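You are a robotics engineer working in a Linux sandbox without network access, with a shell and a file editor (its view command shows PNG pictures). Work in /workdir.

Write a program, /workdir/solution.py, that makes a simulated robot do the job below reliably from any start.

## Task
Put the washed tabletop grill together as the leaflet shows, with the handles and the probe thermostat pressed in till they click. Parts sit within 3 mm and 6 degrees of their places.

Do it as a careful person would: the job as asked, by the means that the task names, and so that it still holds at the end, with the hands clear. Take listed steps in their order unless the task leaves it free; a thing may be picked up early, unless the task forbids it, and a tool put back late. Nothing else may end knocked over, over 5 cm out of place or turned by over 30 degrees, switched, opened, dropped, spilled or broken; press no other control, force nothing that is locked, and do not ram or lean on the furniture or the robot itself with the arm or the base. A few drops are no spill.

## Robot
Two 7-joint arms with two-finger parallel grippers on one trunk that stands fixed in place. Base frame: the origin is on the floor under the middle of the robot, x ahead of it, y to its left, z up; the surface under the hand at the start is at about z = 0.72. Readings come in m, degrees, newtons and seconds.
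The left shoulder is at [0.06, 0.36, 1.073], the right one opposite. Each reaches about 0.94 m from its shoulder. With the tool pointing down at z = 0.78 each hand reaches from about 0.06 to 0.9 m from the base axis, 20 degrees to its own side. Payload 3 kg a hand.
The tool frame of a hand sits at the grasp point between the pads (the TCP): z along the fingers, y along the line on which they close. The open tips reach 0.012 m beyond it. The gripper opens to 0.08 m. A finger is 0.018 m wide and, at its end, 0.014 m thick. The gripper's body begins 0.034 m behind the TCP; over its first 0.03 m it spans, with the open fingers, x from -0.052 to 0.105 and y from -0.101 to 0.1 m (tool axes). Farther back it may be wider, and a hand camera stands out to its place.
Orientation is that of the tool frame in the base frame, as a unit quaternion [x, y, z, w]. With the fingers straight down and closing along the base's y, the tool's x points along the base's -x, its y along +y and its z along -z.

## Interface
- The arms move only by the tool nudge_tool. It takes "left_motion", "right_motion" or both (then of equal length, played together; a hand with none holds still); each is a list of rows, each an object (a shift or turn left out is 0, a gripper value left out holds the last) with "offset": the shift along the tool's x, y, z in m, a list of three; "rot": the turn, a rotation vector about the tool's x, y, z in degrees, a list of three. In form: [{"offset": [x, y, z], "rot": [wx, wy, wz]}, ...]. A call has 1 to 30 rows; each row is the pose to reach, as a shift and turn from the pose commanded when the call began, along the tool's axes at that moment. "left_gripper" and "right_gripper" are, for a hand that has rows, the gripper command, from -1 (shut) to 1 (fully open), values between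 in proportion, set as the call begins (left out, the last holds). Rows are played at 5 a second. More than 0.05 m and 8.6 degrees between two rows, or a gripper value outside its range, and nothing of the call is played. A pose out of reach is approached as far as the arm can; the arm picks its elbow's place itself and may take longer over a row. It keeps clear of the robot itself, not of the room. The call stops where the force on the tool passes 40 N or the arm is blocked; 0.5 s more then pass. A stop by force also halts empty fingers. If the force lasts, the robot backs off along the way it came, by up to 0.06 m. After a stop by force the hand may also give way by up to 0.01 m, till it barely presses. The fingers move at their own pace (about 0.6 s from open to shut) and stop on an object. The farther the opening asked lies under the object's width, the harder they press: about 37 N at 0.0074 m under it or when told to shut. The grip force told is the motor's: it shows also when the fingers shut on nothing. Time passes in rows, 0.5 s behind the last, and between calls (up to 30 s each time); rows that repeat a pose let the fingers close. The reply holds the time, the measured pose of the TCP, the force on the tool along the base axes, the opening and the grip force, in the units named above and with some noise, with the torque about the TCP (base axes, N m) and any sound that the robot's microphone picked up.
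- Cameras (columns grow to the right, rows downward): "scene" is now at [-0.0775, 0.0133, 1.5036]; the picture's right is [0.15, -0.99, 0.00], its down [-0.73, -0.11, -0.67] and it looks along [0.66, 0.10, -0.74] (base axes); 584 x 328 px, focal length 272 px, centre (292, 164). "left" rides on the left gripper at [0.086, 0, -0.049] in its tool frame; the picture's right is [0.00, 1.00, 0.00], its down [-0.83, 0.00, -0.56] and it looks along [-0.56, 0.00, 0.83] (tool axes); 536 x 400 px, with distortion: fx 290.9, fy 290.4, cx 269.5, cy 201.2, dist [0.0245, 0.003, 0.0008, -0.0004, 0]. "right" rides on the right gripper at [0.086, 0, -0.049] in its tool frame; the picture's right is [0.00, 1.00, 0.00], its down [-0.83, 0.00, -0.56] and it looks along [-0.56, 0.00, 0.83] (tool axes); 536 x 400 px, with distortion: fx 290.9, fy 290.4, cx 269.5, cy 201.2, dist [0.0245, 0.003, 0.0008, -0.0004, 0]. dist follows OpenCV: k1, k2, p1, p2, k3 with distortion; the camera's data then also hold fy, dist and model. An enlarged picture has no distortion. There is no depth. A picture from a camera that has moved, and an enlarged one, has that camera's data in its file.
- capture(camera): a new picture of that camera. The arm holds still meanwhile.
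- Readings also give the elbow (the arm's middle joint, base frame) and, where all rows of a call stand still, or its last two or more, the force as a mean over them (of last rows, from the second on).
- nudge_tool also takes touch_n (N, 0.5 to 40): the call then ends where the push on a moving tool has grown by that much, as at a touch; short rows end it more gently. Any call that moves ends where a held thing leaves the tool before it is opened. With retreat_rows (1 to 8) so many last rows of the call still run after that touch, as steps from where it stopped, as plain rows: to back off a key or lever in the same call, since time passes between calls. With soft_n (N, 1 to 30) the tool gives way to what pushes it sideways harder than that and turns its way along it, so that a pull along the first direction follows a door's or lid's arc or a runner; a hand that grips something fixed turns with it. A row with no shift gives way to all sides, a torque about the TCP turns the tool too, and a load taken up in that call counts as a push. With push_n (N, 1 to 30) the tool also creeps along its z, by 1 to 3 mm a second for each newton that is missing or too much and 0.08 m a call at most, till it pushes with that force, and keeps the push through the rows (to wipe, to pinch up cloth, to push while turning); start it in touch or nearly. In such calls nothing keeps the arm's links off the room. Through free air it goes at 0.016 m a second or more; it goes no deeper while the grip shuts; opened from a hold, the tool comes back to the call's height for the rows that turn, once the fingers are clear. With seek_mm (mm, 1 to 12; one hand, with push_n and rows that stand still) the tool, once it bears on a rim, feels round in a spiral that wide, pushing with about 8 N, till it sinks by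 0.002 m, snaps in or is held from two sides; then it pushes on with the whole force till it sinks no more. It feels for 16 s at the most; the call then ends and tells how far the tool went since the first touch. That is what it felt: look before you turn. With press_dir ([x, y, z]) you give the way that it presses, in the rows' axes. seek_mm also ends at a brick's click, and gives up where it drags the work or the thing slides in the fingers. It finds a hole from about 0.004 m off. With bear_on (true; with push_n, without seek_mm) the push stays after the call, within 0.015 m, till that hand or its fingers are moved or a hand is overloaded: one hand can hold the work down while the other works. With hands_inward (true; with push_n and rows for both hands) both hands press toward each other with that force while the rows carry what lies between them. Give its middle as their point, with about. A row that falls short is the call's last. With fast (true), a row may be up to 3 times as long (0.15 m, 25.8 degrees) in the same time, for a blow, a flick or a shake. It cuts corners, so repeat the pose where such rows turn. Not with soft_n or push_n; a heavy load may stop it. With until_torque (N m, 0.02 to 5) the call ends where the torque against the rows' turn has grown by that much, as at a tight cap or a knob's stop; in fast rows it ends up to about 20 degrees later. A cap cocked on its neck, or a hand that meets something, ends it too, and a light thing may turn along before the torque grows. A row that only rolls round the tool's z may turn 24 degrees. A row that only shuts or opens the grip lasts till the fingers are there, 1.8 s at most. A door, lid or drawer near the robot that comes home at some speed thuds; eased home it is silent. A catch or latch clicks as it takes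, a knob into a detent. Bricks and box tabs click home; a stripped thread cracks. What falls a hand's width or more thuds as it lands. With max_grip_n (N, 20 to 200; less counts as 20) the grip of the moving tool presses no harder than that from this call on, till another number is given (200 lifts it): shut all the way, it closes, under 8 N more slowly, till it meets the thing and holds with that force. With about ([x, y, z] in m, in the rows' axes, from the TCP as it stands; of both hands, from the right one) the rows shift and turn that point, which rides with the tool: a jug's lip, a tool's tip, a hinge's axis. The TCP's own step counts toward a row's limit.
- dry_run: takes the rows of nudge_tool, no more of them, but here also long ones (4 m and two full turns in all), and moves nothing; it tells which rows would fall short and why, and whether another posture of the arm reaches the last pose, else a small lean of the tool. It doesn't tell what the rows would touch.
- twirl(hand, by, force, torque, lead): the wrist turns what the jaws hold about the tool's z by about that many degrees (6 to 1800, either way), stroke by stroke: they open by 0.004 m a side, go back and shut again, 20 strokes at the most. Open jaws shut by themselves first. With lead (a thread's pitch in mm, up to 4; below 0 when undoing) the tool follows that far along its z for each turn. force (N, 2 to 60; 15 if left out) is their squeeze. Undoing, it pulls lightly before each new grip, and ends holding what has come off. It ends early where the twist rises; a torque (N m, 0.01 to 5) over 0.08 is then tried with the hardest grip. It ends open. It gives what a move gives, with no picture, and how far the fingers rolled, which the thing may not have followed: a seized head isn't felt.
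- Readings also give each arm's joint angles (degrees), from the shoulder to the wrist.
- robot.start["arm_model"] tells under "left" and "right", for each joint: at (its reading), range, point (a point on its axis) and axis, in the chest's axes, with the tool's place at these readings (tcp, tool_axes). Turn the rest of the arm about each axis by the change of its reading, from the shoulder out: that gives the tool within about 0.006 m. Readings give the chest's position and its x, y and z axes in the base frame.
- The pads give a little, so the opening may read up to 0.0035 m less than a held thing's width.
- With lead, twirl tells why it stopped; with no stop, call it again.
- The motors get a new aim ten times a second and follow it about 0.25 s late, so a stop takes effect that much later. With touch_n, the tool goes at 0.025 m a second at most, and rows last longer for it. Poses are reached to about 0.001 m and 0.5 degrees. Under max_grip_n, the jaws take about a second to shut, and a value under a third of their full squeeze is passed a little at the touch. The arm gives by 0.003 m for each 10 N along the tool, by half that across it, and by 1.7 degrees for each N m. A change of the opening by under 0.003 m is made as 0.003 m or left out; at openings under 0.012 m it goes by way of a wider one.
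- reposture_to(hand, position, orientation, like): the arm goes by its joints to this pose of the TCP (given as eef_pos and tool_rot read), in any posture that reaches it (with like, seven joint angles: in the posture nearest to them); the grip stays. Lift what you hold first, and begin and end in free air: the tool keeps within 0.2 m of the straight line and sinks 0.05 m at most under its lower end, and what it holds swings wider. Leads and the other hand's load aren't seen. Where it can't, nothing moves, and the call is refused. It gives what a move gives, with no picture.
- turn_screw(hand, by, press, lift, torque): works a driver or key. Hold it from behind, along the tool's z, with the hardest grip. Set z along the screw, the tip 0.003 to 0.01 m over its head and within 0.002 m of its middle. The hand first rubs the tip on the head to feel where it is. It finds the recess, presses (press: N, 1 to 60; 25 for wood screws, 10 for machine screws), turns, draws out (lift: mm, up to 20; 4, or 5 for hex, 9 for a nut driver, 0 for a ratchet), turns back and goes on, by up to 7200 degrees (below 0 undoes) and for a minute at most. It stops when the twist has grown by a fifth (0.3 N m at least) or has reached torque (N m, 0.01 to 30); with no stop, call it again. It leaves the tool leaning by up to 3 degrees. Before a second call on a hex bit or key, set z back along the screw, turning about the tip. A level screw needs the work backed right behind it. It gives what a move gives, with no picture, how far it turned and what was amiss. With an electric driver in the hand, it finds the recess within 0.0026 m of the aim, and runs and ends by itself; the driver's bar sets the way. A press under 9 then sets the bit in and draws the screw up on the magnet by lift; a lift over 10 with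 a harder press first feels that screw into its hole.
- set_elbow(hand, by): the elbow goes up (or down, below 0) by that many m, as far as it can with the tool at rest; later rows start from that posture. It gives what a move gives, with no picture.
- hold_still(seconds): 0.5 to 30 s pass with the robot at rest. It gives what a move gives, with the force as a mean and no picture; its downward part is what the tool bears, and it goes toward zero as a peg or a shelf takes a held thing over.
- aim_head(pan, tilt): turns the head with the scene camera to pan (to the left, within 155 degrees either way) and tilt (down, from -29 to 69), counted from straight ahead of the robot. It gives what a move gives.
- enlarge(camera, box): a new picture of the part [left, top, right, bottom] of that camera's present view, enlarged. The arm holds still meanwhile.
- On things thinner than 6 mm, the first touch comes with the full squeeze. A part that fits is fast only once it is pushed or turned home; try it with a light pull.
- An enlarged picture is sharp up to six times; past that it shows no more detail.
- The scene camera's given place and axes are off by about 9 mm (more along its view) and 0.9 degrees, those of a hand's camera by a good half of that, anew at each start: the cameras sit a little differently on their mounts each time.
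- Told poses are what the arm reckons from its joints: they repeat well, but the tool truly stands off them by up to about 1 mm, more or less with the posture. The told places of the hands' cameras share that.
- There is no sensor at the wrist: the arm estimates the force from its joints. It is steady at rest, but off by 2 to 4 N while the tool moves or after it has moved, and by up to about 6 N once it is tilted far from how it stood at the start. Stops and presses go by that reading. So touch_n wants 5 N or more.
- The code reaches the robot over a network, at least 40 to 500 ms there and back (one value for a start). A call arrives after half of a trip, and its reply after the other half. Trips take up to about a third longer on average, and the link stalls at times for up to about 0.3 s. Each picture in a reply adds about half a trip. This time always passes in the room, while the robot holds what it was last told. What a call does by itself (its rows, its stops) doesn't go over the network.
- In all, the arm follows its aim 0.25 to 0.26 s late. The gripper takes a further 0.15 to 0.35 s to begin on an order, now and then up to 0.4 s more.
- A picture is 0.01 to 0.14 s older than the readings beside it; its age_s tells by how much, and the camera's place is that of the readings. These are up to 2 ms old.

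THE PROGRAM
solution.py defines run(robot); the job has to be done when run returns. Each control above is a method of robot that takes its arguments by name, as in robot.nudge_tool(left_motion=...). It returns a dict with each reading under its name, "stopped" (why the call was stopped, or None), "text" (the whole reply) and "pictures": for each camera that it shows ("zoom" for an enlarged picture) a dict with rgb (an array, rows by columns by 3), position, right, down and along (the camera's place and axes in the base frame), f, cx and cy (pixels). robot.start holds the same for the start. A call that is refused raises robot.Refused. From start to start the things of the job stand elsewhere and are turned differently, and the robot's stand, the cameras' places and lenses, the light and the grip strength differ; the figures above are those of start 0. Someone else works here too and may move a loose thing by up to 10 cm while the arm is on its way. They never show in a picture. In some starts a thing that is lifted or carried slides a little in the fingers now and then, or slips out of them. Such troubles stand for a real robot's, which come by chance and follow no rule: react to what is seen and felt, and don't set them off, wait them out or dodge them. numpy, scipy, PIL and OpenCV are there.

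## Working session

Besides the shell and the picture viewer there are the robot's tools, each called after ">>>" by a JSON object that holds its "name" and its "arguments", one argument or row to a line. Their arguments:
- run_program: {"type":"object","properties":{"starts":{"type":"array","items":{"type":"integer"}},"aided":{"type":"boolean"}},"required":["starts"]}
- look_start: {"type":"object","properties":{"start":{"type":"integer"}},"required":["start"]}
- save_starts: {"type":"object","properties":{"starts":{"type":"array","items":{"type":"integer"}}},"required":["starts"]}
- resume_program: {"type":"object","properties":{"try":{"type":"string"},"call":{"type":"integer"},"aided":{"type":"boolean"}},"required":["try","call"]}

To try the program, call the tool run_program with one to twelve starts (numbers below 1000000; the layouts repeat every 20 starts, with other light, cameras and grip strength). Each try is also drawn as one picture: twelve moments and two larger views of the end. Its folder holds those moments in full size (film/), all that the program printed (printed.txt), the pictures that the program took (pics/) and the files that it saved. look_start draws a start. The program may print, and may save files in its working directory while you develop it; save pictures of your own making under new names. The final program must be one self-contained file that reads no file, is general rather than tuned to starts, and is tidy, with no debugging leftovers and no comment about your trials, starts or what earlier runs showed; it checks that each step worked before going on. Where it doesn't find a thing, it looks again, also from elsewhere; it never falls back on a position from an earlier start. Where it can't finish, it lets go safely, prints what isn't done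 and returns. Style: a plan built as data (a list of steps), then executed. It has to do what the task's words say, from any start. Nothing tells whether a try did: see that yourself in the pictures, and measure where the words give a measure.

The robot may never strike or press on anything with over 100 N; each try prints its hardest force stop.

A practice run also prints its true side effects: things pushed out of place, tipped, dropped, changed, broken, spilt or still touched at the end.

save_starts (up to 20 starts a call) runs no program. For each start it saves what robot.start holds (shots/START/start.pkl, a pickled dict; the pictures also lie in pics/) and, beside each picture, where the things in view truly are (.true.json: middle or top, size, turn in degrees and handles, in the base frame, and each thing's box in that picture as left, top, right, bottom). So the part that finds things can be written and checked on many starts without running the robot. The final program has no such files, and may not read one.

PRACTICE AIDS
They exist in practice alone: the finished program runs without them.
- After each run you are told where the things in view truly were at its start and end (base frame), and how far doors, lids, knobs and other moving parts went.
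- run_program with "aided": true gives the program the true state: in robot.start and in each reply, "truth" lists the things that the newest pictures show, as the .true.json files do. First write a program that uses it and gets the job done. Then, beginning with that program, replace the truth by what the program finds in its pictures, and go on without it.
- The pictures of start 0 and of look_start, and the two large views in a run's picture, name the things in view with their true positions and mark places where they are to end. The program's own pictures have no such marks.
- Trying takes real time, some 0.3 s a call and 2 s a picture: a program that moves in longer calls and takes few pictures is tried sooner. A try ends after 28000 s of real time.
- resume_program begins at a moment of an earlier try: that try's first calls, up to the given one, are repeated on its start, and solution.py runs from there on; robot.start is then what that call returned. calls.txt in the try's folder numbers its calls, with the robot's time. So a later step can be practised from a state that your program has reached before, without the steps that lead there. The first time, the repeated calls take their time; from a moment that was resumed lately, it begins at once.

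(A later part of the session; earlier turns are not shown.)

```bash
cd /workdir && cat src/f_kinds.py src/g_bench.py src/h_planning.py src/j_plan.py exp/trace.py
```

```text
# ---------------------------------------------------------------------------------------------------------- kinds

@dataclass(eq=False)
class Hold:
    """The tool's pose in a part's frame, the part's width there, and how wide the hand opens round it."""
    pose: np.ndarray
    width: float
    opening: int
    cost: float


def holds(point, yaws, width, opening, tilts=(0,), roll=0, cost=0.0):
    """Holds at a point. At yaw 0 the fingers close along the part's y; a tilt above 0 raises the camera."""
    return [Hold(mm(*point) @ turn(z=yaw) @ DOWN @ turn(y=tilt) @ turn(x=roll), width, opening,
                 cost + abs(tilt - tilts[0]) / 12) for yaw, tilt in itertools.product(yaws, tilts)]


@dataclass(eq=False)
class Kind:
    name: str
    shape: Shape
    holds: list
    tone: tuple                                                 # least and most brightness, and most colour
    grid: float                                                 # the step at which pictures are searched, mm
    count: int = 1
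    twins: list = field(default_factory=lambda: turns(0))       # turns after which it is the same
    rests: list = field(default_factory=lambda: [np.eye(4)])    # how it may lie on a level top
    slack: tuple = (0, 6, -6, 11, -11)                          # angles by which the closing fingers may right it
    reach_down: float = 0.0                                     # how far past the hold the tips feel for it, mm
    speed: float = 1.0


DARK, GREY, WHITE, MIRROR = (0.15, 0.7, 0.55), (0.35, 1.7, 0.52), (0.72, 3.0, 0.5), (0.15, 1.1, 1.0)
TILTS, WIDE_TILTS = (0, 15, -15), (0, 15, -15, 30, -30)
HALF_TURN = turns(0, 180)
IN_RACK = [turn(x=3), turn(x=-3)]
GUARD_SLACK = (0, 4, -4, 8, -8, 12, -12, 16, -16, 20, -20)

CHUTE = Kind("grease chute", chute_shape(),
             holds((0, 0, 30), [90], 18, 28, WIDE_TILTS) + holds((0, 0, 30), [0], 40, 48, WIDE_TILTS, cost=1), GREY, 1.0,
             twins=HALF_TURN, slack=(0,))
REFLECTOR = Kind("heat reflector", reflector_shape(), holds((0, 0, 17), [90, -90], 3, 20, TILTS), GREY, 2.0, speed=0.7)
INSULATOR = Kind("insulator", insulator_shape(),
                 holds((0, 0, 28), [0], 18, 26, TILTS) + holds((0, 0, 29.5), [0], 18, 26, (30, -30), cost=3)
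                 + holds((-7, 0, 20), [0], 18, 30, [-52], cost=3) + holds((-5, 0, 13), [0], 18, 30, [-90]),
                 WHITE, 1.0, count=4, slack=(0,), rests=[np.eye(4), mm(z=9) @ turn(y=90)],
                 twins=[yaw @ end for yaw in turns(*range(0, 360, 15)) for end in (np.eye(4), mm(z=26) @ turn(x=180))])
ELEMENT = Kind("heating element", element_shape(), holds((0, 0, 17), [90, -90], 44, 54, TILTS), DARK, 1.5, speed=0.7)
PLATE = Kind("cooking plate", plate_shape(),
             holds((80, 0, 24.7), [-90], 5.5, 14, roll=12) + holds((80, 0, 24.7), [90], 5.5, 14, roll=-12), DARK, 2.5,
             slack=(0,), reach_down=7, speed=0.5)
HANDLE = Kind("carrying handle", handle_shape(), holds((0, 0, 42), [0], 16, 26, TILTS), DARK, 1.5,
              count=2, twins=HALF_TURN, slack=(0,))
SIDE_GUARD = Kind("sloped splash guard", side_guard_shape(), holds((25, 0, 61), [0, 180], 2, 10, TILTS), MIRROR, 1.5,
                  count=2, rests=IN_RACK, slack=GUARD_SLACK, speed=0.8)
BACK_GUARD = Kind("long splash guard", back_guard_shape(), holds((0, 0, 69), [0], 2, 10, WIDE_TILTS), MIRROR, 2.0,
                  twins=HALF_TURN, rests=IN_RACK, slack=GUARD_SLACK, speed=0.8)
WARMER = Kind("bun warmer", warmer_shape(),
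              holds((0, 0, 18), [90], 46, 54, WIDE_TILTS) + holds((0, 45, 18), [90, -90], 46, 54, WIDE_TILTS, cost=2)
              + holds((0, 85, 18), [90, -90], 46, 54, WIDE_TILTS, cost=5), GREY, 2.0, twins=HALF_TURN, speed=0.8)
THERMOSTAT = Kind("probe thermostat", thermostat_shape(),
                  holds((-48, 0, 24), [0], 40, 52, (0, -12)) + holds((-32, 0, 20), [180], 40, 52, (25, 0)), GREY, 1.5,
                  slack=(0,))
CUP = Kind("grease cup", cup_shape(),
           holds((-46, 0, 20), [180], 22, 34, (28, 35)) + holds((-46, 0, 21), [0], 22, 34, [-25])
           + holds((-43, 0, 19), [0, 180], 22, 34), DARK, 2.0, slack=(0,))


# ---------------------------------------------------------------------------------------------------------- bench

@dataclass(eq=False)
class Part:
    kind: Kind
    pose: np.ndarray
    seated: bool = False
    failed: list = field(default_factory=list)      # holds with which it could not be taken

    @property
    def body(self):
        return self.kind.shape, self.pose

    @property
    def middle(self):
        return apply(self.pose, self.kind.shape.middle)


def upright_at(shape, pose):
    """The base's axes at a shape's middle, in the shape's own frame."""
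    return inv(pose) @ shift(*apply(pose, shape.middle))


def has_tone(kind, pose, views, others):
    """Whether a place in the views is about as bright, and as grey, as the kind."""
    colours = []
    for view in views:
        points = apply(pose, kind.shape.filling)
        points = points[view.shows(points, others=others)]
        if len(points):
            colours += list(view.colours(points) / view.usual)
    if not colours:
        return False
    colour, (darkest, brightest, most_coloured) = np.median(colours, 0), kind.tone
    return darkest < colour.mean() < brightest and np.ptp(colour) / max(colour.max(), 0.5) < most_coloured


class Bench:
    """What is known of the table: where the housing stands and where the parts are."""

    def __init__(self, housing):
        self.housing = housing
        self.table = housing
        self.parts = []
        self.refuted = []

    def bodies(self, but=None):
        return [(HOUSING, self.housing)] + [part.body for part in self.parts if part is not but]

    def room(self, bodies, but=None, most=0.02):
        return room_between(bodies, self.bodies(but) + [(SURROUNDINGS, self.table)], most)

    def missing(self, kind):
        return kind.count - sum(part.kind is kind for part in self.parts)

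    def forget(self, part):
        self.parts.remove(part)

    def plausible(self, kind, pose, views):
        middle = apply(pose, kind.shape.middle)
        taken = [part.middle for part in self.parts + self.refuted if part.kind is kind]
        return (all(np.linalg.norm(middle - other) > 12 * MM for other in taken)
                and has_tone(kind, pose, views, self.bodies()) and self.room([(kind.shape, mm(z=3) @ pose)]) > -4 * MM)

    def candidates(self, kind, views):
        """Fits of a kind's shape to the likeliest places in the views, the best first."""
        shape, fits = kind.shape, []
        for view, rest in itertools.product(views, kind.rests):
            rest = shift(*-apply(rest, shape.middle)[:2]) @ rest
            sweep = 360 / sum((rest @ twin @ inv(rest))[2, 2] > 0.99 for twin in kind.twins)
            centre = view.ground(view.centre, self.table[2, 3] + 4 * MM)[0]
            radius = 0.4 * np.linalg.norm(view.pose[:3, 3] - centre) * view.size[0] / view.focal
            poses = (pose for pose in search(view, shape, rest, centre, radius, kind.grid, sweep, 80)
                     if self.plausible(kind, pose, views))
            for pose in itertools.islice(poses, 3 + 2 * kind.count):
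                about = upright_at(shape, pose)
                for start in [pose, pose @ about @ turn(z=180) @ inv(about)][:1 + (sweep > 180)]:
                    doubt = spread(2, 2, 3, 2.5, 2.5, 2, upright_at(shape, start))
                    fits.append(fit(shape, start, views, doubt, self.bodies()))
        return sorted(fits, key=lambda found: -found.score)

    def recognise(self, kind, views):
        """Adds the parts of a kind that are still missing and show in the views."""
        for found in self.candidates(kind, views) if self.missing(kind) else []:
            if self.missing(kind) and found.score > 0.62 and self.plausible(kind, found.pose, views):
                self.parts.append(Part(kind, found.pose))


# ------------------------------------------------------------------------------------------------------- planning

@dataclass(eq=False)
class Place:
    """Where a part may be put, in the housing's frame."""
    pose: np.ndarray
    clear: tuple = (0, 0, 25)       # the shift by which it is clear of that place, mm
    drop: float = 0.0               # how far above it the fingers have to let go, mm
    clicks: bool = False
    seat: bool = True


@dataclass
class Move:
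    """One pick and place. The twins are the turns of the part under which the hold is meant at either end."""
    arm: Arm
    hold: Hold
    pick_twin: np.ndarray
    slack: float
    place: Place
    place_twin: np.ndarray


BACK_OFF = mm(z=-55)


def ways_to_hold(bench, arms, part, pose, clear, slacks):
    """For each arm and hold that can be at a part with this pose: the cost, the twin and the slack that do best."""
    found = {}
    for arm, hold in itertools.product(arms, part.kind.holds):
        choices = []
        for twin, slack in itertools.product(part.kind.twins, slacks):
            tool = pose @ twin @ hold.pose @ turn(x=slack)
            if tool[2, 2] < -0.55 and abs((pose @ twin @ hold.pose)[2, 1]) < 0.25:
                choices.append((arm.strain(tool) + (slack / 4) ** 2 / 2, tool, twin, slack))
        for cost, tool, twin, slack in sorted(choices, key=lambda choice: choice[0]):
            if cost >= found.get((arm, hold), [np.inf])[0]:
                break
            cost += arm.strain(tool @ BACK_OFF) / 2 + arm.strain(mm(*clear) @ tool) / 2
            hands = [(shape, at) for shape in (finger_shape(hold.opening), PALM) for at in (tool, tool @ mm(z=-20))]
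            room = bench.room(hands, part, 5 * MM) / MM
            cost += np.inf if room < 0.3 else (5 - room) * 0.6
            if cost < found.get((arm, hold), [np.inf])[0]:
                found[arm, hold] = cost, twin, slack
    return found


def plan_moves(bench, arms, part, seat, stops):
    """The cheapest moves that bring a part to its seat, if need be by way of some of the stops, and their cost."""
    def pose_at(place):
        return mm(z=place.drop) @ bench.housing @ place.pose

    @functools.cache
    def placing(place):
        return ways_to_hold(bench, arms, part, pose_at(place), place.clear, [0])

    def extend(cost, moves, picking, place):
        options = [(cost + 4 + hold.cost + 20 * part.failed.count((arm, hold)) + pick[0] + placing(place)[arm, hold][0],
                    moves + [Move(arm, hold, pick[1], pick[2], place, placing(place)[arm, hold][1])])
                   for (arm, hold), pick in picking.items() if (arm, hold) in placing(place)]
        return min(options, key=lambda option: option[0], default=(np.inf, []))

    def cheapest(sources, place):
        return min((extend(*source, place) for source in sources), key=lambda option: option[0], default=(np.inf, []))

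    sources = [(0, [], ways_to_hold(bench, arms, part, part.pose, (0, 0, 40), part.kind.slack))]
    best = cheapest(sources, seat)
    for least in (16, 40):
        if best[0] > least:
            free = [stop for stop in stops if bench.room([(part.kind.shape, mm(z=4) @ pose_at(stop))], part) > 0
                    or stop.clear[2] < 25]
            sources = [(*cheapest(sources, stop), placing(stop)) for stop in free]
            best = min(best, cheapest(sources, seat), key=lambda option: option[0])
    return best


# ----------------------------------------------------------------------------------------------------------- plan

RIGHT_HAND_KINDS = [CUP, THERMOSTAT, ELEMENT, WARMER, HANDLE, CHUTE, INSULATOR]
AREAS = [((0.0, 0.38), 0.36, [PLATE, REFLECTOR]),
         ((0.16, 0.0), 0.24, [BACK_GUARD, SIDE_GUARD]),
         ((0.0, -0.24), 0.32, RIGHT_HAND_KINDS),
         ((0.0, -0.46), 0.34, RIGHT_HAND_KINDS)]

PLAN = [
    (CHUTE, Place(mm(-89, 0, 38), clear=(0, 0, 32), drop=10)),
    (REFLECTOR, Place(mm(0, 0, 38.2), clear=(0, 0, 32))),
    *[(INSULATOR, Place(mm(x, y, 39.5), clear=(0, 0, 28), drop=9.5)) for x in (55, -55) for y in (95, -95)],
    (ELEMENT, Place(mm(0, -74, 39.5), clear=(0, 0, 30))),
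    (PLATE, Place(mm(0, 0, 55.5), clear=(0, 0, 22))),
    *[(HANDLE, Place(mm(0, y, 38), clear=(0, 0, 22), clicks=True)) for y in (153, -153)],
    *[(SIDE_GUARD, Place(mm(5, y, 42), clear=(0, 0, 30))) for y in (129, -129)],
    (BACK_GUARD, Place(mm(89, 0, 42) @ turn(z=90), clear=(0, 0, 30))),
    (WARMER, Place(mm(43, 0, 94), clear=(0, 0, 28))),
    (CUP, Place(mm(-72.8, 0, 10), clear=(-88, 0, 0))),
    (THERMOSTAT, Place(mm(-104, -92, 7), clear=(-45, 0, 0), clicks=True)),
]


def run(robot):
    job = Job(robot)
    job.park()
    job.bench = Bench(job.find_housing())
    job.calibrate_cameras()
    job.survey([kind for _, _, kinds in AREAS for kind in kinds])
    for kind, seat in PLAN:
        job.do(kind, seat)
    job.park()

# ---- development tracing
import pickle, time, sys, traceback, base64
from PIL import Image, ImageDraw
np.set_printoptions(precision=2,suppress=True,linewidth=200)
def log(*a): print(*a,file=open("log.txt","a"))
def rel(A,B): s=as_step(inv(A)@B); return np.r_[s[:3]*1000,np.degrees(s[3:])].round(1)
class Proxy:
    def __init__(s,r): s._r=r; s.n=0; s.start=r.start; s.Refused=r.Refused; s.t=0
    def __getattr__(s,name):
        def call(**k):
            s.n+=1; out=getattr(s._r,name)(**k); s.t=out.get('time',s.t)
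            extra=[l for l in out['text'].split('\n') if any(w in l.lower() for w in('sound','heard','click','thud'))]
            if extra: log('   #%d SOUND'%s.n,extra)
            return out
        return call
G={}
def who(d=2):
    f=sys._getframe(d); names=[]
    while f and len(names)<3: names.append(f.f_code.co_name); f=f.f_back
    return '<'.join(names)
_play=Arm.play
def play(s,poses,gap=None,**o):
    st=_play(s,poses,gap,**o); opt={k:v for k,v in o.items()}
    log('   #%d t%.0f %s %s n%d'%(G['r'].n,G['r'].t,s.name[0],who(),len(poses)),'g%s'%gap if gap is not None else '',opt or '','err',rel(poses[-1],s.pose),'F',s.force,'gap',s.opening.__round__(1),'q',s.angles.round().astype(int) if len(poses)>8 else '',(st or '')[:110])
    return st
Arm.play=play
def overlay(view,items,others=()):
    im=cv2.resize(view.rgb,None,fx=1.5,fy=1.5,interpolation=cv2.INTER_CUBIC)
    for shape,pose in items:
        e=Edges(view,shape,pose,3,others)
        if not e.count: continue
        o,c=e.nearest(1.2)
        for p,oo,cc in zip(e.pixels,o,c):
            q=(p+.5)*1.5-.5; cv2.circle(im,(int(q[0]*16),int(q[1]*16)),14,(0,255,0) if cc>.3 and abs(oo)<1.3 else (255,0,255),-1,cv2.LINE_AA,4)
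    return im
def pack(v): return dict(rgb=v.rgb,f=v.focal,cx=v.centre[0]+.5,cy=v.centre[1]+.5,position=v.pose[:3,3],right=v.pose[:3,0],down=v.pose[:3,1],along=v.pose[:3,2],tool=getattr(v,'tool',None),blockers=[(b.planes,b.frame,p) for b,p in v.blockers])
KINDS=[v for v in list(globals().values()) if isinstance(v,Kind)]
def sname(shape): return 'housing' if shape is HOUSING else next((k.name for k in KINDS if k.shape is shape),'?')
_fit=fit
def fit(shape,pose,views,doubt,others=()):
    f=_fit(shape,pose,views,doubt,others); w=sys._getframe(1).f_code.co_name
    if w not in('candidates','<listcomp>','<genexpr>','sight_housing','sight_pads'):
        G['k']=G.get('k',0)+1; tag='f%03d_%s_%s'%(G['k'],w,sname(shape).split()[-1])
        each=[_fit(shape,f.pose,[v],spread(*[.001]*6),others) for v in views] if len(views)>1 else []
        log('  FIT',tag,'%.2f/%d'%(f.score,f.count),' '.join('%.2f/%d'%(e.score,e.count) for e in each),'moved',rel(pose,f.pose),'in housing',rel(G['job'].bench.housing,f.pose) if G['job'].bench else '')
        pickle.dump(dict(shape=sname(shape),pose=pose,found=f.pose,views=[pack(v) for v in views],doubt=doubt,others=[(sname(s),p) for s,p in others]),open(tag+'.pkl','wb'))
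        if shape is not HOUSING or f.score<.6:
            ims=[overlay(v,[(shape,f.pose)],others) for v in views]; h=max(i.shape[0] for i in ims)
            Image.fromarray(np.hstack([np.pad(i,((0,h-i.shape[0]),(0,0),(0,0))) for i in ims])).save(tag+'.jpg',quality=85)
    return f
_rec=Bench.recognise
def recognise(s,kind,views,*a,**k):
    t=time.time(); n=len(s.parts); out=_rec(s,kind,views,*a,**k)
    log('  RECOGNISE',kind.name,[rel(s.housing,p.pose) for p in s.parts[n:]],'missing',s.missing(kind),'%.0fs'%(time.time()-t))
    for v in views:
        if not hasattr(v,'saved'): G['v']=G.get('v',0)+1; v.saved=1; pickle.dump(pack(v),open('v%02d.pkl'%G['v'],'wb'))
    return out
Bench.recognise=recognise
def state(job):
    b=job.bench
    return dict(housing=b.housing,table=b.table,parts=[(p.kind.name,p.pose,p.seated) for p in b.parts],cams=[(c.place,c.mount,c.focal_scale) for c in(job.left.camera,job.right.camera,job.head)],start=G['start'],k=G.get('k',0))
def restore(robot,st):
    class R: pass
    now=robot.start; robot.start=st['start']; G['start']=st['start']; G['k']=st['k']
    for c in st['start']['pictures'].values(): c['rgb']=np.zeros(c['shape'],'u1')
    job=Job(robot); job.bench=Bench(st['table']); job.bench.housing=st['housing']
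    job.bench.parts=[Part(next(k for k in KINDS if k.name==n),p,s) for n,p,s in st['parts']]
    for c,(pl,m,f) in zip((job.left.camera,job.right.camera,job.head),st['cams']): c.place,c.mount[:],c.focal_scale=pl,m,f
    r=robot.hold_still(seconds=.5)
    for a in job.arms: a.reply=r
    for c in st['start']['pictures'].values(): del c['rgb']
    return job
_take=Job.take
def take(s,part,move):
    h=move.hold.pose
    log(' TAKE',part.kind.name,move.arm.name,'hold',part.kind.holds.index(move.hold),'slack',move.slack,'at',rel(s.bench.housing,part.pose),'to',rel(np.eye(4),move.place.pose))
    return _take(s,part,move)
Job.take=take
_do=Job.do
def do(s,kind,seat):
    i=next(i for i,p in enumerate(PLAN) if p[1] is seat)
    log('STEP',i,kind.name,'call',G['r'].n,'t %.0f'%G['r'].t,'real %.0f'%(time.time()-G['t0'])); pickle.dump(state(s),open('state%02d.pkl'%i,'wb'))
    return _do(s,kind,seat)
Job.do=do
_init=Job.__init__
def init(s,robot): _init(s,robot); G['job']=s
Job.__init__=init
_run=run
def run(robot):
    G['t0']=time.time(); robot=G['r']=Proxy(robot)
    try:
        if RESUME:
            st=pickle.loads(base64.b64decode(RESUME)); job=restore(robot,st); robot.n=st['call']+1; main(job,st['step'])
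        else:
            G['start']={k:v for k,v in robot.start.items() if k not in('truth','pictures')}
            G['start']['pictures']={c:{**{k:v for k,v in p.items() if k!='rgb'},'shape':p['rgb'].shape} for c,p in robot.start['pictures'].items()}
            _run(robot)
    except Exception as e:
        log(traceback.format_exc()); print('EXC',repr(e)[:150])
    log('END t %.0f real %.0f calls %d'%(robot.t,time.time()-G['t0'],robot.n))
def main(job,step):
    for kind,seat in PLAN[step:]: job.do(kind,seat)
    job.park()
RESUME=None
```

```bash
cd /workdir && cat src/i_job.py; cat dev.py; cat exp/plan1.py; cat exp/truth.py
```

```text
# ------------------------------------------------------------------------------------------------------------ job

def around(centre, radius):
    return np.array(centre) + radius * np.vstack([np.eye(3), -np.eye(3)]) * (1, 1, 0.4)


class Job:
    def __init__(self, robot):
        self.robot = robot
        self.arms = self.left, self.right = Arm(robot, "left"), Arm(robot, "right")
        self.head = Camera(robot, "scene", np.eye(4))
        self.bench = None

    # getting about

    def travel(self, arm, pose, gap=None):
        """Takes a hand up, across at a height at which it clears everything, and down to a pose."""
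        for other in self.arms:
            if other is not arm and pose is not arm.home and apart(other.pose, other.home)[0] > 0.05:
                self.travel(other, other.home, OPEN)
        speed = arm.load.kind.speed if arm.load else 1.0
        for height in min(arm.pose[2, 3], pose[2, 3]) + np.arange(0, 0.3, 0.015):
            path = arm.route(pose, height)
            if self.is_clear(arm, path, gap):
                break
        for leg in (path[:1], path[1:], [pose]):
            if apart(arm.pose, leg[-1]) > (2 * MM, 0) or apart(arm.pose, leg[-1])[1] > 1:
                self.insist(arm.go(*leg, speed=speed, gap=gap if len(leg) > 1 else None))
            if len(leg) > 1:
                arm.raise_elbow()
        if gap is not None and abs(arm.opening - gap) > 3:
            arm.set_gap(gap)

    def is_clear(self, arm, path, gap):
        if self.bench is None:
            return True
        others = self.bench.bodies(arm.load) + [(SURROUNDINGS, self.bench.table @ mm(z=35))]
        for a, b in zip(path, path[1:]):
            step = as_step(inv(a) @ b)
            for share in np.linspace(0, 1, int(np.linalg.norm(step) / 0.03) + 2):
                if room_between(arm.bodies(a @ as_pose(step * share), gap), others, 12 * MM) < 12 * MM:
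                    return False
        return True

    @staticmethod
    def insist(stopped):
        if stopped:
            raise Trouble(stopped)

    def park(self):
        for arm in self.arms[::-1]:
            if apart(arm.pose, arm.home)[0] > 0.02:
                self.travel(arm, arm.home, OPEN)

    # looking

    def look(self, arm, target, bearing, slant, distance, radius=None):
        """A hand camera's picture of a target, or None where that viewpoint is awkward."""
        pose = arm.viewpoint(target, bearing, slant, distance)
        if arm.strain(pose) > 5 or self.bench and self.bench.room(arm.bodies(pose, OPEN)) < 0.02:
            return None
        self.travel(arm, pose, OPEN)
        return arm.picture(None if radius is None else around(target, radius))

    def overview(self, points=None):
        view = self.head.picture(np.eye(4), points)
        view.blockers = [body for arm in self.arms for body in (arm.limbs(), *arm.bodies(arm.pose)[:2])]
        return view

    def sight_housing(self, view, near, radius, grid, sweep, others=()):
        poses = search(view, HOUSING, turn(z=heading(near)), near[:3, 3], radius, grid, sweep, keep=4)
        fits = [fit(HOUSING, pose, [view], spread(2 * grid, 2 * grid, 3, 0.6, 0.6, 1), others) for pose in poses]
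        return max(fits, key=lambda found: found.score, default=Fit(near, 0, 0))

    def find_housing(self):
        """The red housing's rough pose, from the head camera."""
        table_height = 0.72
        for pan, tilt in ((None, None), (0, 48), (25, 45), (-25, 45)):
            if pan is not None:
                self.head.place = View(self.robot.aim_head(pan=pan, tilt=tilt)["pictures"]["scene"]).told
            view = self.overview()
            red, green, blue = np.moveaxis(view.smooth, 2, 0)
            mask = ((red > 1.8 * green) & (red > 1.8 * blue) & (red > 40)).astype(np.uint8)
            _, _, stats, centres = cv2.connectedComponentsWithStats(cv2.dilate(mask, np.ones((3, 3))))
            for blob in np.argsort(-stats[1:, cv2.CC_STAT_AREA])[:3] + 1:
                centre = view.ground(centres[blob], table_height + 0.04)[0]
                close = self.overview(around(centre, 0.2))
                found = self.sight_housing(close, shift(*centre[:2], table_height), 0.07, 2.5, 90)
                if found.score > 0.5:
                    return shift(*found.pose[:2, 3], table_height) @ turn(z=heading(found.pose))
        raise Trouble("the housing is not to be seen")

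    def calibrate_cameras(self):
        """Finds how the three cameras truly sit, and with that the housing's exact pose."""
        housing, doubt = self.bench.housing, spread(20, 20, 3, 0.1, 0.1, 5)
        for arm in sorted(self.arms, key=lambda arm: np.linalg.norm(arm.points[0] - housing[:3, 3])):
            centre = apply(housing, (0, 0, 0.05))
            ahead = np.degrees(np.arctan2(*(centre - arm.points[0])[1::-1]))
            views, sightings, pad_view = [], [], None
            for bearing, slant in ((0, 15), (50, 30), (-60, 34), (-120, 34), (-180, 25), (0, 45), (25, 42), (-25, 42)):
                view = self.look(arm, centre, ahead + bearing * arm.side, slant, 0.3, 0.17) if len(views) < 4 else None
                if view is None:
                    continue
                if pad_view is None:
                    pad_view = arm.picture()
                    pad_view.blockers = []
                    if sight_pads(pad_view) < 0.5:
                        pad_view, arm.camera.mount[:] = None, np.eye(4)
                found = self.sight_housing(view, housing, 0.05, 1.5, 8)
                if found.score > 0.5:
                    views.append(view)
                    sightings.append(found.pose)
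            if pad_view is None or not views:
                raise Trouble("the %s camera cannot be calibrated" % arm.name)
            housing, arm.camera.focal_scale, _ = calibrate(pad_view, HOUSING, housing, doubt, views, sightings)
            doubt = spread(1, 1, 1, 0.1, 0.1, 0.15)
        self.bench.housing = self.bench.table = housing
        self.park()
        view = self.overview(around(apply(housing, HOUSING.middle), 0.17))
        found = self.sight_housing(view, housing, 0.05, 1.5, 8)
        found = fit(HOUSING, found.pose, [view], spread(6, 6, 6, 1, 1, 1))
        self.head.mount[:] = inv(view.told) @ housing @ inv(found.pose) @ view.pose

    def inspect(self, centre, distance, count=2, radius=None):
        """Views of a spot on the table from different sides, by whichever arm can take them."""
        views = []
        for arm in sorted(self.arms, key=lambda arm: np.linalg.norm(arm.points[0] - centre)):
            for bearing, slant in ((0, 22), (75, 22), (-75, 22), (40, 35), (-40, 35), (0, 42)):
                view = self.look(arm, centre, -bearing * arm.side, slant, distance, radius) if len(views) < count else None
                views += [view] if view else []
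        return views

    def survey(self, kinds):
        """Looks the table over, area by area, till the parts of these kinds are known."""
        for (x, y), distance, usual in AREAS:
            wanted = [kind for kind in usual if kind in kinds and self.bench.missing(kind)]
            if wanted:
                views = self.inspect(apply(self.bench.table, (x, y, 0.01)), distance)
                for kind in wanted:
                    self.bench.recognise(kind, views)

    def follow_housing(self):
        """A view from the head; by it, the housing and what is seated in it are followed if they have moved."""
        bench = self.bench
        view = self.overview(apply(bench.housing, around((-0.02, 0, 0.06), 0.19)))
        others = bench.bodies()[1:]
        found = fit(HOUSING, bench.housing, [view], spread(1.5, 1.5, 0.1, 0.02, 0.02, 0.5), others)
        if found.score < 0.45:
            found = max(found, self.sight_housing(view, bench.housing, 0.12, 2.0, 60), key=lambda found: found.score)
        if found.score >= 0.45:
            for part in bench.parts:
                if part.seated:
                    part.pose = found.pose @ inv(bench.housing) @ part.pose
            bench.housing = found.pose
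        return view

    def close_view(self, arm, part, place):
        """A hand camera's picture of a part at a place, and the shift that the housing shows its told pose to need."""
        bench, shape = self.bench, part.kind.shape
        points = np.vstack([apply(pose, shape.frame) for pose in (part.pose, bench.housing @ place.pose)])
        view = arm.picture(np.vstack([points, around(points.mean(0), 0.045)]))
        about = inv(bench.housing) @ arm.pose
        found = fit(HOUSING, bench.housing, [view], spread(1, 1, 0.7, 0.1, 0.1, 0.1, about), bench.bodies()[1:])
        mend = bench.housing @ inv(found.pose) if found.score > 0.45 else np.eye(4)
        view.told, view.tool = mend @ view.told, mend @ view.tool
        return view, mend

    # handling

    def take(self, part, move):
        arm, hold, shape = move.arm, move.hold, part.kind.shape
        part.pose = part.pose @ move.pick_twin
        tool = part.pose @ hold.pose @ turn(x=move.slack)
        self.travel(arm, tool @ BACK_OFF, hold.opening)
        view = arm.picture(np.vstack([apply(part.pose, shape.frame), around(tool[:3, 3], 0.04)]))
        found = fit(shape, part.pose, [view], spread(2, 2, 0.7, 1, 1, 1.5, upright_at(shape, part.pose)),
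                    self.bench.bodies(part))
        if found.score < 0.5:
            self.bench.forget(part)
            raise Trouble("the %s is not where it was" % part.kind.name)
        part.pose = found.pose
        tool = part.pose @ hold.pose @ turn(x=move.slack)
        part.failed.append((arm, hold))
        self.insist(arm.go(tool @ mm(z=-32), speed=0.5))
        arm.settle(tool @ mm(z=-32), 0.5 * MM)
        touched = arm.feel(tool @ mm(z=-8), 7, stride=4) or arm.feel(tool @ mm(z=part.kind.reach_down), 5)
        if (inv(tool) @ arm.pose)[2, 3] < -3.5 * MM:
            raise Trouble("the fingers met something on their way to the %s" % part.kind.name)
        if touched:
            arm.go(arm.pose @ mm(z=-1), speed=0.1)
        else:
            arm.settle(tool, 0.4 * MM)
        arm.set_gap(0)
        if not hold.width - 3.6 < arm.opening < hold.width + 3 + abs(move.slack) / 4:
            raise Trouble("the fingers did not close on the %s as they should" % part.kind.name)
        arm.load, arm.grip, part.seated = part, inv(hold.pose), False
        self.insist(arm.go(mm(z=30) @ arm.pose, speed=0.15))
        part.failed.pop()

    def line_up(self, part, move):
        """Brings the held part exactly before its place; returns the tool's pose at which it will be in there."""
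        arm, place, shape = move.arm, move.place, part.kind.shape
        for _ in range(3):
            part.pose = arm.pose @ arm.grip
            overview = self.follow_housing()
            view, mend = self.close_view(arm, part, place)
            found = fit(shape, view.tool @ arm.grip, [view, overview], spread(2, 1, 2, 1.5, 3, 1, inv(arm.grip)),
                        self.bench.bodies(part))
            if found.score < 0.4:
                raise Trouble("the %s cannot be made out in the fingers" % part.kind.name)
            arm.grip = inv(view.tool) @ found.pose
            goal = inv(mend) @ self.bench.housing @ place.pose @ move.place_twin @ inv(arm.grip)
            before = shift(*self.bench.housing[:3, :3] @ place.clear * MM) @ goal
            distance, angle = apart(arm.pose, before)
            self.insist(arm.go(before, speed=0.25))
            arm.settle(before)
            if distance < 4 * MM and angle < 2.5:
                break
        return goal

    def put(self, part, move):
        arm, place = move.arm, move.place
        clear = self.bench.housing[:3, :3] @ place.clear * MM
        inward = -unit(clear)
        self.travel(arm, shift(*clear) @ self.bench.housing @ place.pose @ move.place_twin @ inv(arm.grip))
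        goal = mm(z=place.drop) @ self.line_up(part, move)
        stopped = arm.feel(shift(*inward * (0 if place.drop else 6 * MM)) @ goal, 8, stride=2)
        if stopped and "left the tool" in stopped:
            raise Trouble(stopped)
        if place.clicks:
            arm.feel(shift(*inward * 14 * MM) @ goal, 30, stride=1.5)
        part.pose = self.bench.housing @ place.pose @ move.place_twin
        arm.set_gap(move.hold.opening)
        arm.load = None
        self.insist(arm.go(arm.pose @ BACK_OFF, speed=0.4))

    def is_seated(self, arm, part, place):
        shape = part.kind.shape
        overview = self.follow_housing()
        view, _ = self.close_view(arm, part, place)
        expected = part.pose
        found = fit(shape, expected, [view, overview], spread(2, 2, 4, 2, 2, 2, upright_at(shape, expected)),
                    self.bench.bodies(part))
        part.pose = found.pose
        distance, angle = apart(expected, found.pose)
        return found.score > 0.45 and distance < 2.5 * MM and angle < 4

    def stops(self, part):
        """Places where a part may be set down for another hold or the other arm."""
        kind = part.kind
        middles = [(-150, y, 0) for y in (-110, 0, 110)]
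        poses = [mm(*middle) @ yaw @ shift(*-apply(rest, kind.shape.middle)[:2]) @ rest
                 for middle in middles for yaw in turns(0, 90, 180, 270) for rest in kind.rests]
        stops = [Place(pose, seat=False) for pose in poses]
        if kind is INSULATOR:
            stops += [Place(mm(-89, y, 62), seat=False) for y in (-70, 70)]
        if kind is HANDLE:
            stops = [Place(mm(0, y, 40), clear=(0, 0, 20), seat=False) for y in (-153, 153)]
        return stops

    def do(self, kind, seat):
        self.survey([kind])
        loose = [part for part in self.bench.parts if part.kind is kind and not part.seated]
        if not loose:
            raise Trouble("no %s is to be found" % kind.name)
        plans = [(*plan_moves(self.bench, self.arms, part, seat, []), part) for part in loose]
        if min(plan[0] for plan in plans) > 16:
            plans = [(*plan_moves(self.bench, self.arms, part, seat, self.stops(part)), part) for part in loose]
        _, moves, part = min(plans, key=lambda plan: plan[0])
        if not moves:
            raise Trouble("no hand can bring the %s to its place" % kind.name)
        for move in moves:
            self.take(part, move)
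            self.put(part, move)
            part.seated = self.is_seated(move.arm, part, move.place) and move.place.seat
            part.pose = part.pose @ inv(move.place_twin)
        part.seated = True


import glob,pickle,sys
import numpy as np, cv2
from PIL import Image, ImageDraw
for _f in sorted(glob.glob('/workdir/src/[a-y]_*.py')): exec(compile(open(_f).read(),_f,'exec'))
from rect import load,rect,stack
np.set_printoptions(precision=2,suppress=True,linewidth=160)
def draw(view,items,scale=2,gain=1,crop=None,label=None,dots=True):
    im=view.rgb if gain==1 else (255*(view.rgb/255.)**(1/gain)).astype('u1')
    im=cv2.resize(im,None,fx=scale,fy=scale,interpolation=cv2.INTER_CUBIC)
    for shape,pose in items:
        e=Edges(view,shape,pose,3,[(s,p) for s,p in items if s is not shape])
        if not e.count: continue
        o,c=e.nearest(1.2)
        for p,oo,cc in zip(e.pixels,o,c):
            q=(p+.5)*scale-.5
            cv2.circle(im,(int(q[0]*16),int(q[1]*16)),14,(0,255,0) if cc>.3 and abs(oo)<1 else (255,0,255),-1,cv2.LINE_AA,4)
    im=Image.fromarray(im)
    if crop: im=im.crop([c*scale for c in crop])
    if label: ImageDraw.Draw(im).text((3,3),label,fill=(0,255,255))
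    return im
def bundle(build,par,free,pose,views,pose_doubt,mounts=(),widths=(6,4,3,2,2,1.5,1.5,1,1,1),vs=(.0004,.0008),others=(),focal=False,verbose=True):
    """geometry + pose + mounts + per-view nuisance"""
    par=dict(par); start=pose.copy(); told0=[v.told.copy() for v in views]; p0=dict(par)
    nm=len(mounts); nf=len(free); n=6+nf+7*nm+6*len(views)
    for w in widths:
        sh=build(**par); pert=[build(**{**par,k:par[k]+1e-3}) for k in free]
        A=np.zeros((n,n)); b=np.zeros(n); stats=[]
        def prior(i,val,sig):
            idx=np.arange(i,i+len(val)); A[idx,idx]+=1/np.array(sig)**2; b[idx]-=np.array(val)/np.array(sig)**2
        prior(0,as_step(inv(start)@pose),pose_doubt)
        if nf: prior(6,[par[k]-p0[k] for k in free],[4.]*nf)
        for m in range(nm): prior(6+nf+7*m,np.r_[as_step(mounts[m]),0],[.006]*3+[.015]*3+[.01 if focal else 1e-7])
        for i,v in enumerate(views):
            o=6+nf+7*nm+6*i; prior(o,as_step(inv(told0[i])@v.told),[vs[0]]*3+[vs[1]]*3)
            e=Edges(v,sh,pose,2*w+.5,others)
            if not e.count: continue
            off,wt=e.weigh(w); J=np.zeros((e.count,n)); J[:,:6]=e.by_pose; J[:,o:o+6]=e.by_camera
            eye=apply(inv(pose),v.pose[:3,3]); P=sh.outline(eye)[0]
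            for k,s2 in enumerate(pert):
                P2=s2.outline(eye)[0]
                if len(P2)==len(P): J[:,6+k]=np.sum((P2-P)[e.index]*e.by_pose[:,:3],1)/1e-3
            for m in range(nm):
                if v.mount is mounts[m]:
                    J[:,6+nf+7*m:12+nf+7*m]=e.by_camera; J[:,12+nf+7*m]=np.sum((e.pixels-v.centre)*e.normals,1)
            A+=J.T@(J*wt[:,None])/.25; b+=J.T@(wt*off)/.25
            stats.append((e.count,np.mean(wt>.3),np.sqrt(np.sum(wt*off**2)/max(wt.sum(),1e-9))))
        d=np.linalg.solve(A,b); pose=pose@as_pose(d[:6])
        for k,name in enumerate(free): par[name]+=d[6+k]
        for m in range(nm):
            mounts[m][:]=mounts[m]@as_pose(d[6+nf+7*m:12+nf+7*m])
            for v in views:
                if v.mount is mounts[m]: v.focal*=1+d[12+nf+7*m]
        for i,v in enumerate(views): v.told=v.told@as_pose(d[6+nf+7*nm+6*i:][:6])
    sd=np.sqrt(np.diag(np.linalg.inv(A)))
    if verbose:
        print('pose',pose[:3,3]*1000,np.degrees(as_step(pose)[3:]))
        print(', '.join('%s=%.2f%s'%(k,par[k],'' if sd[6+i]<.15 else '(%.1f)'%sd[6+i]) for i,k in enumerate(free)))
        for m in mounts: print('mount',as_step(m)[:3]*1000,np.degrees(as_step(m)[3:]))
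        print('views',' '.join('%d/%.2f/%.2f'%s for s in stats))
        if verbose>1:
            for v,t in zip(views,told0): print('  nuis',(v.told[:3,3]-t[:3,3])*1000,np.degrees(as_step(v.told@inv(t))[3:]))
    return par,pose
from exp.find2 import *
class Rb: pass
def bench_of(n):
    rb=Rb(); rb.start=pickle.load(open(f'shots/{n}/start.pkl','rb')); job=Job(rb); T=truth(n)
    h=[t for t in T if t['name']=='grill housing'][0]['centre']; B=job.bench=Bench(shift(h[0],h[1],.72))
    for k in {p[0].name:p[0] for p in PLAN}.values():
        for t in T:
            if t['name']!=k.name: continue
            r=k.rests[1] if k is INSULATOR and t['centre'][2]<.73 else np.eye(4)
            p=shift(*t['centre'])@turn(z=t['yaw']+(0 if 'guard' in k.name else 90))@r@shift(*-k.shape.middle)
            if k is PLATE: p[2,3]=.726
            if k is HANDLE: p[2,3]=.728
            B.parts.append(Part(k,p))
        if k is THERMOSTAT and B.missing(k): B.parts.append(Part(k,B.housing@mm(-97,-235,6)))
    return job
def one(n):
    job=bench_of(n); B=job.bench; s='%2d'%n; t0=time.time()
    for kind,seat in PLAN:
        loose=[p for p in B.parts if p.kind is kind and not p.seated]
        if not loose: s+=' none'; continue
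        plans=[(*plan_moves(B,job.arms,p,seat,[]),p) for p in loose]
        if min(p[0] for p in plans)>16: plans=[(*plan_moves(B,job.arms,p,seat,job.stops(p)),p) for p in loose]
        c,moves,part=min(plans,key=lambda p:p[0])
        s+=' %s:%s(%.0f)'%(kind.name.split()[-1][:3],'+'.join('%s%d%s'%(m.arm.name[0],kind.holds.index(m.hold),'s%d'%m.slack if m.slack else '') for m in moves),c)
        part.pose=B.housing@seat.pose; part.seated=True
    return s+' %.0fs'%(time.time()-t0)
if __name__=='__main__':
    from multiprocessing import Pool
    for r in Pool(2).imap(one,eval(sys.argv[1])): print(r)
def why(n,step,show='both'):
    job=bench_of(n); B=job.bench
    for kind,seat in PLAN[:step]:
        p=sorted([p for p in B.parts if p.kind is kind and not p.seated],key=lambda p:(lean(p.pose)>45,p.pose[0,3]))[0]; p.pose=B.housing@seat.pose; p.seated=True
    kind,seat=PLAN[step]; part=sorted([p for p in B.parts if p.kind is kind and not p.seated],key=lambda p:p.pose[0,3])[0]
    print('==',n,kind.name,(part.pose[:3,3]-B.housing[:3,3])*1000,heading(part.pose))
    for nm,pose,slacks in(('pick',part.pose,kind.slack),('place',mm(z=seat.drop)@B.housing@seat.pose,[0])):
        for arm in job.arms:
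            s=''
            for i,h in enumerate(kind.holds):
                o=[(arm.strain(pose@t@h.pose@turn(x=sl))+abs(sl)/4,pose@t@h.pose@turn(x=sl)) for t in kind.twins for sl in slacks if (pose@t@h.pose)[2,2]<-.55]
                if not o: continue
                c,tool=min(o,key=lambda x:x[0])
                names=[('hous',(HOUSING,B.housing)),('surr',(SURROUNDINGS,B.table))]+[(p.kind.name[-5:],p.body) for p in B.parts if p is not part]
                r=min((room_between([(sh,tool)],[b])*1000,hn+'/'+nm2) for nm2,b in names for hn,sh in(('f',finger_shape(h.opening)),('p',PALM)))
                s+=' %d:%.0f,%.0f%s'%(i,c,r[0],r[1] if r[0]<2 else '')
            print('  ',nm,arm.name[0],s)
import json,glob,numpy as np
def truth(n):
    out=[]
    for c in('scene','left','right'):
        for t in json.load(open(f'/workdir/shots/{n}/pics/000_{c}.true.json'))['things']:
            if not any(o['name']==t['name'] and np.allclose(o['centre'],t['centre'],atol=2e-3) for o in out): out.append(t)
    return out
```

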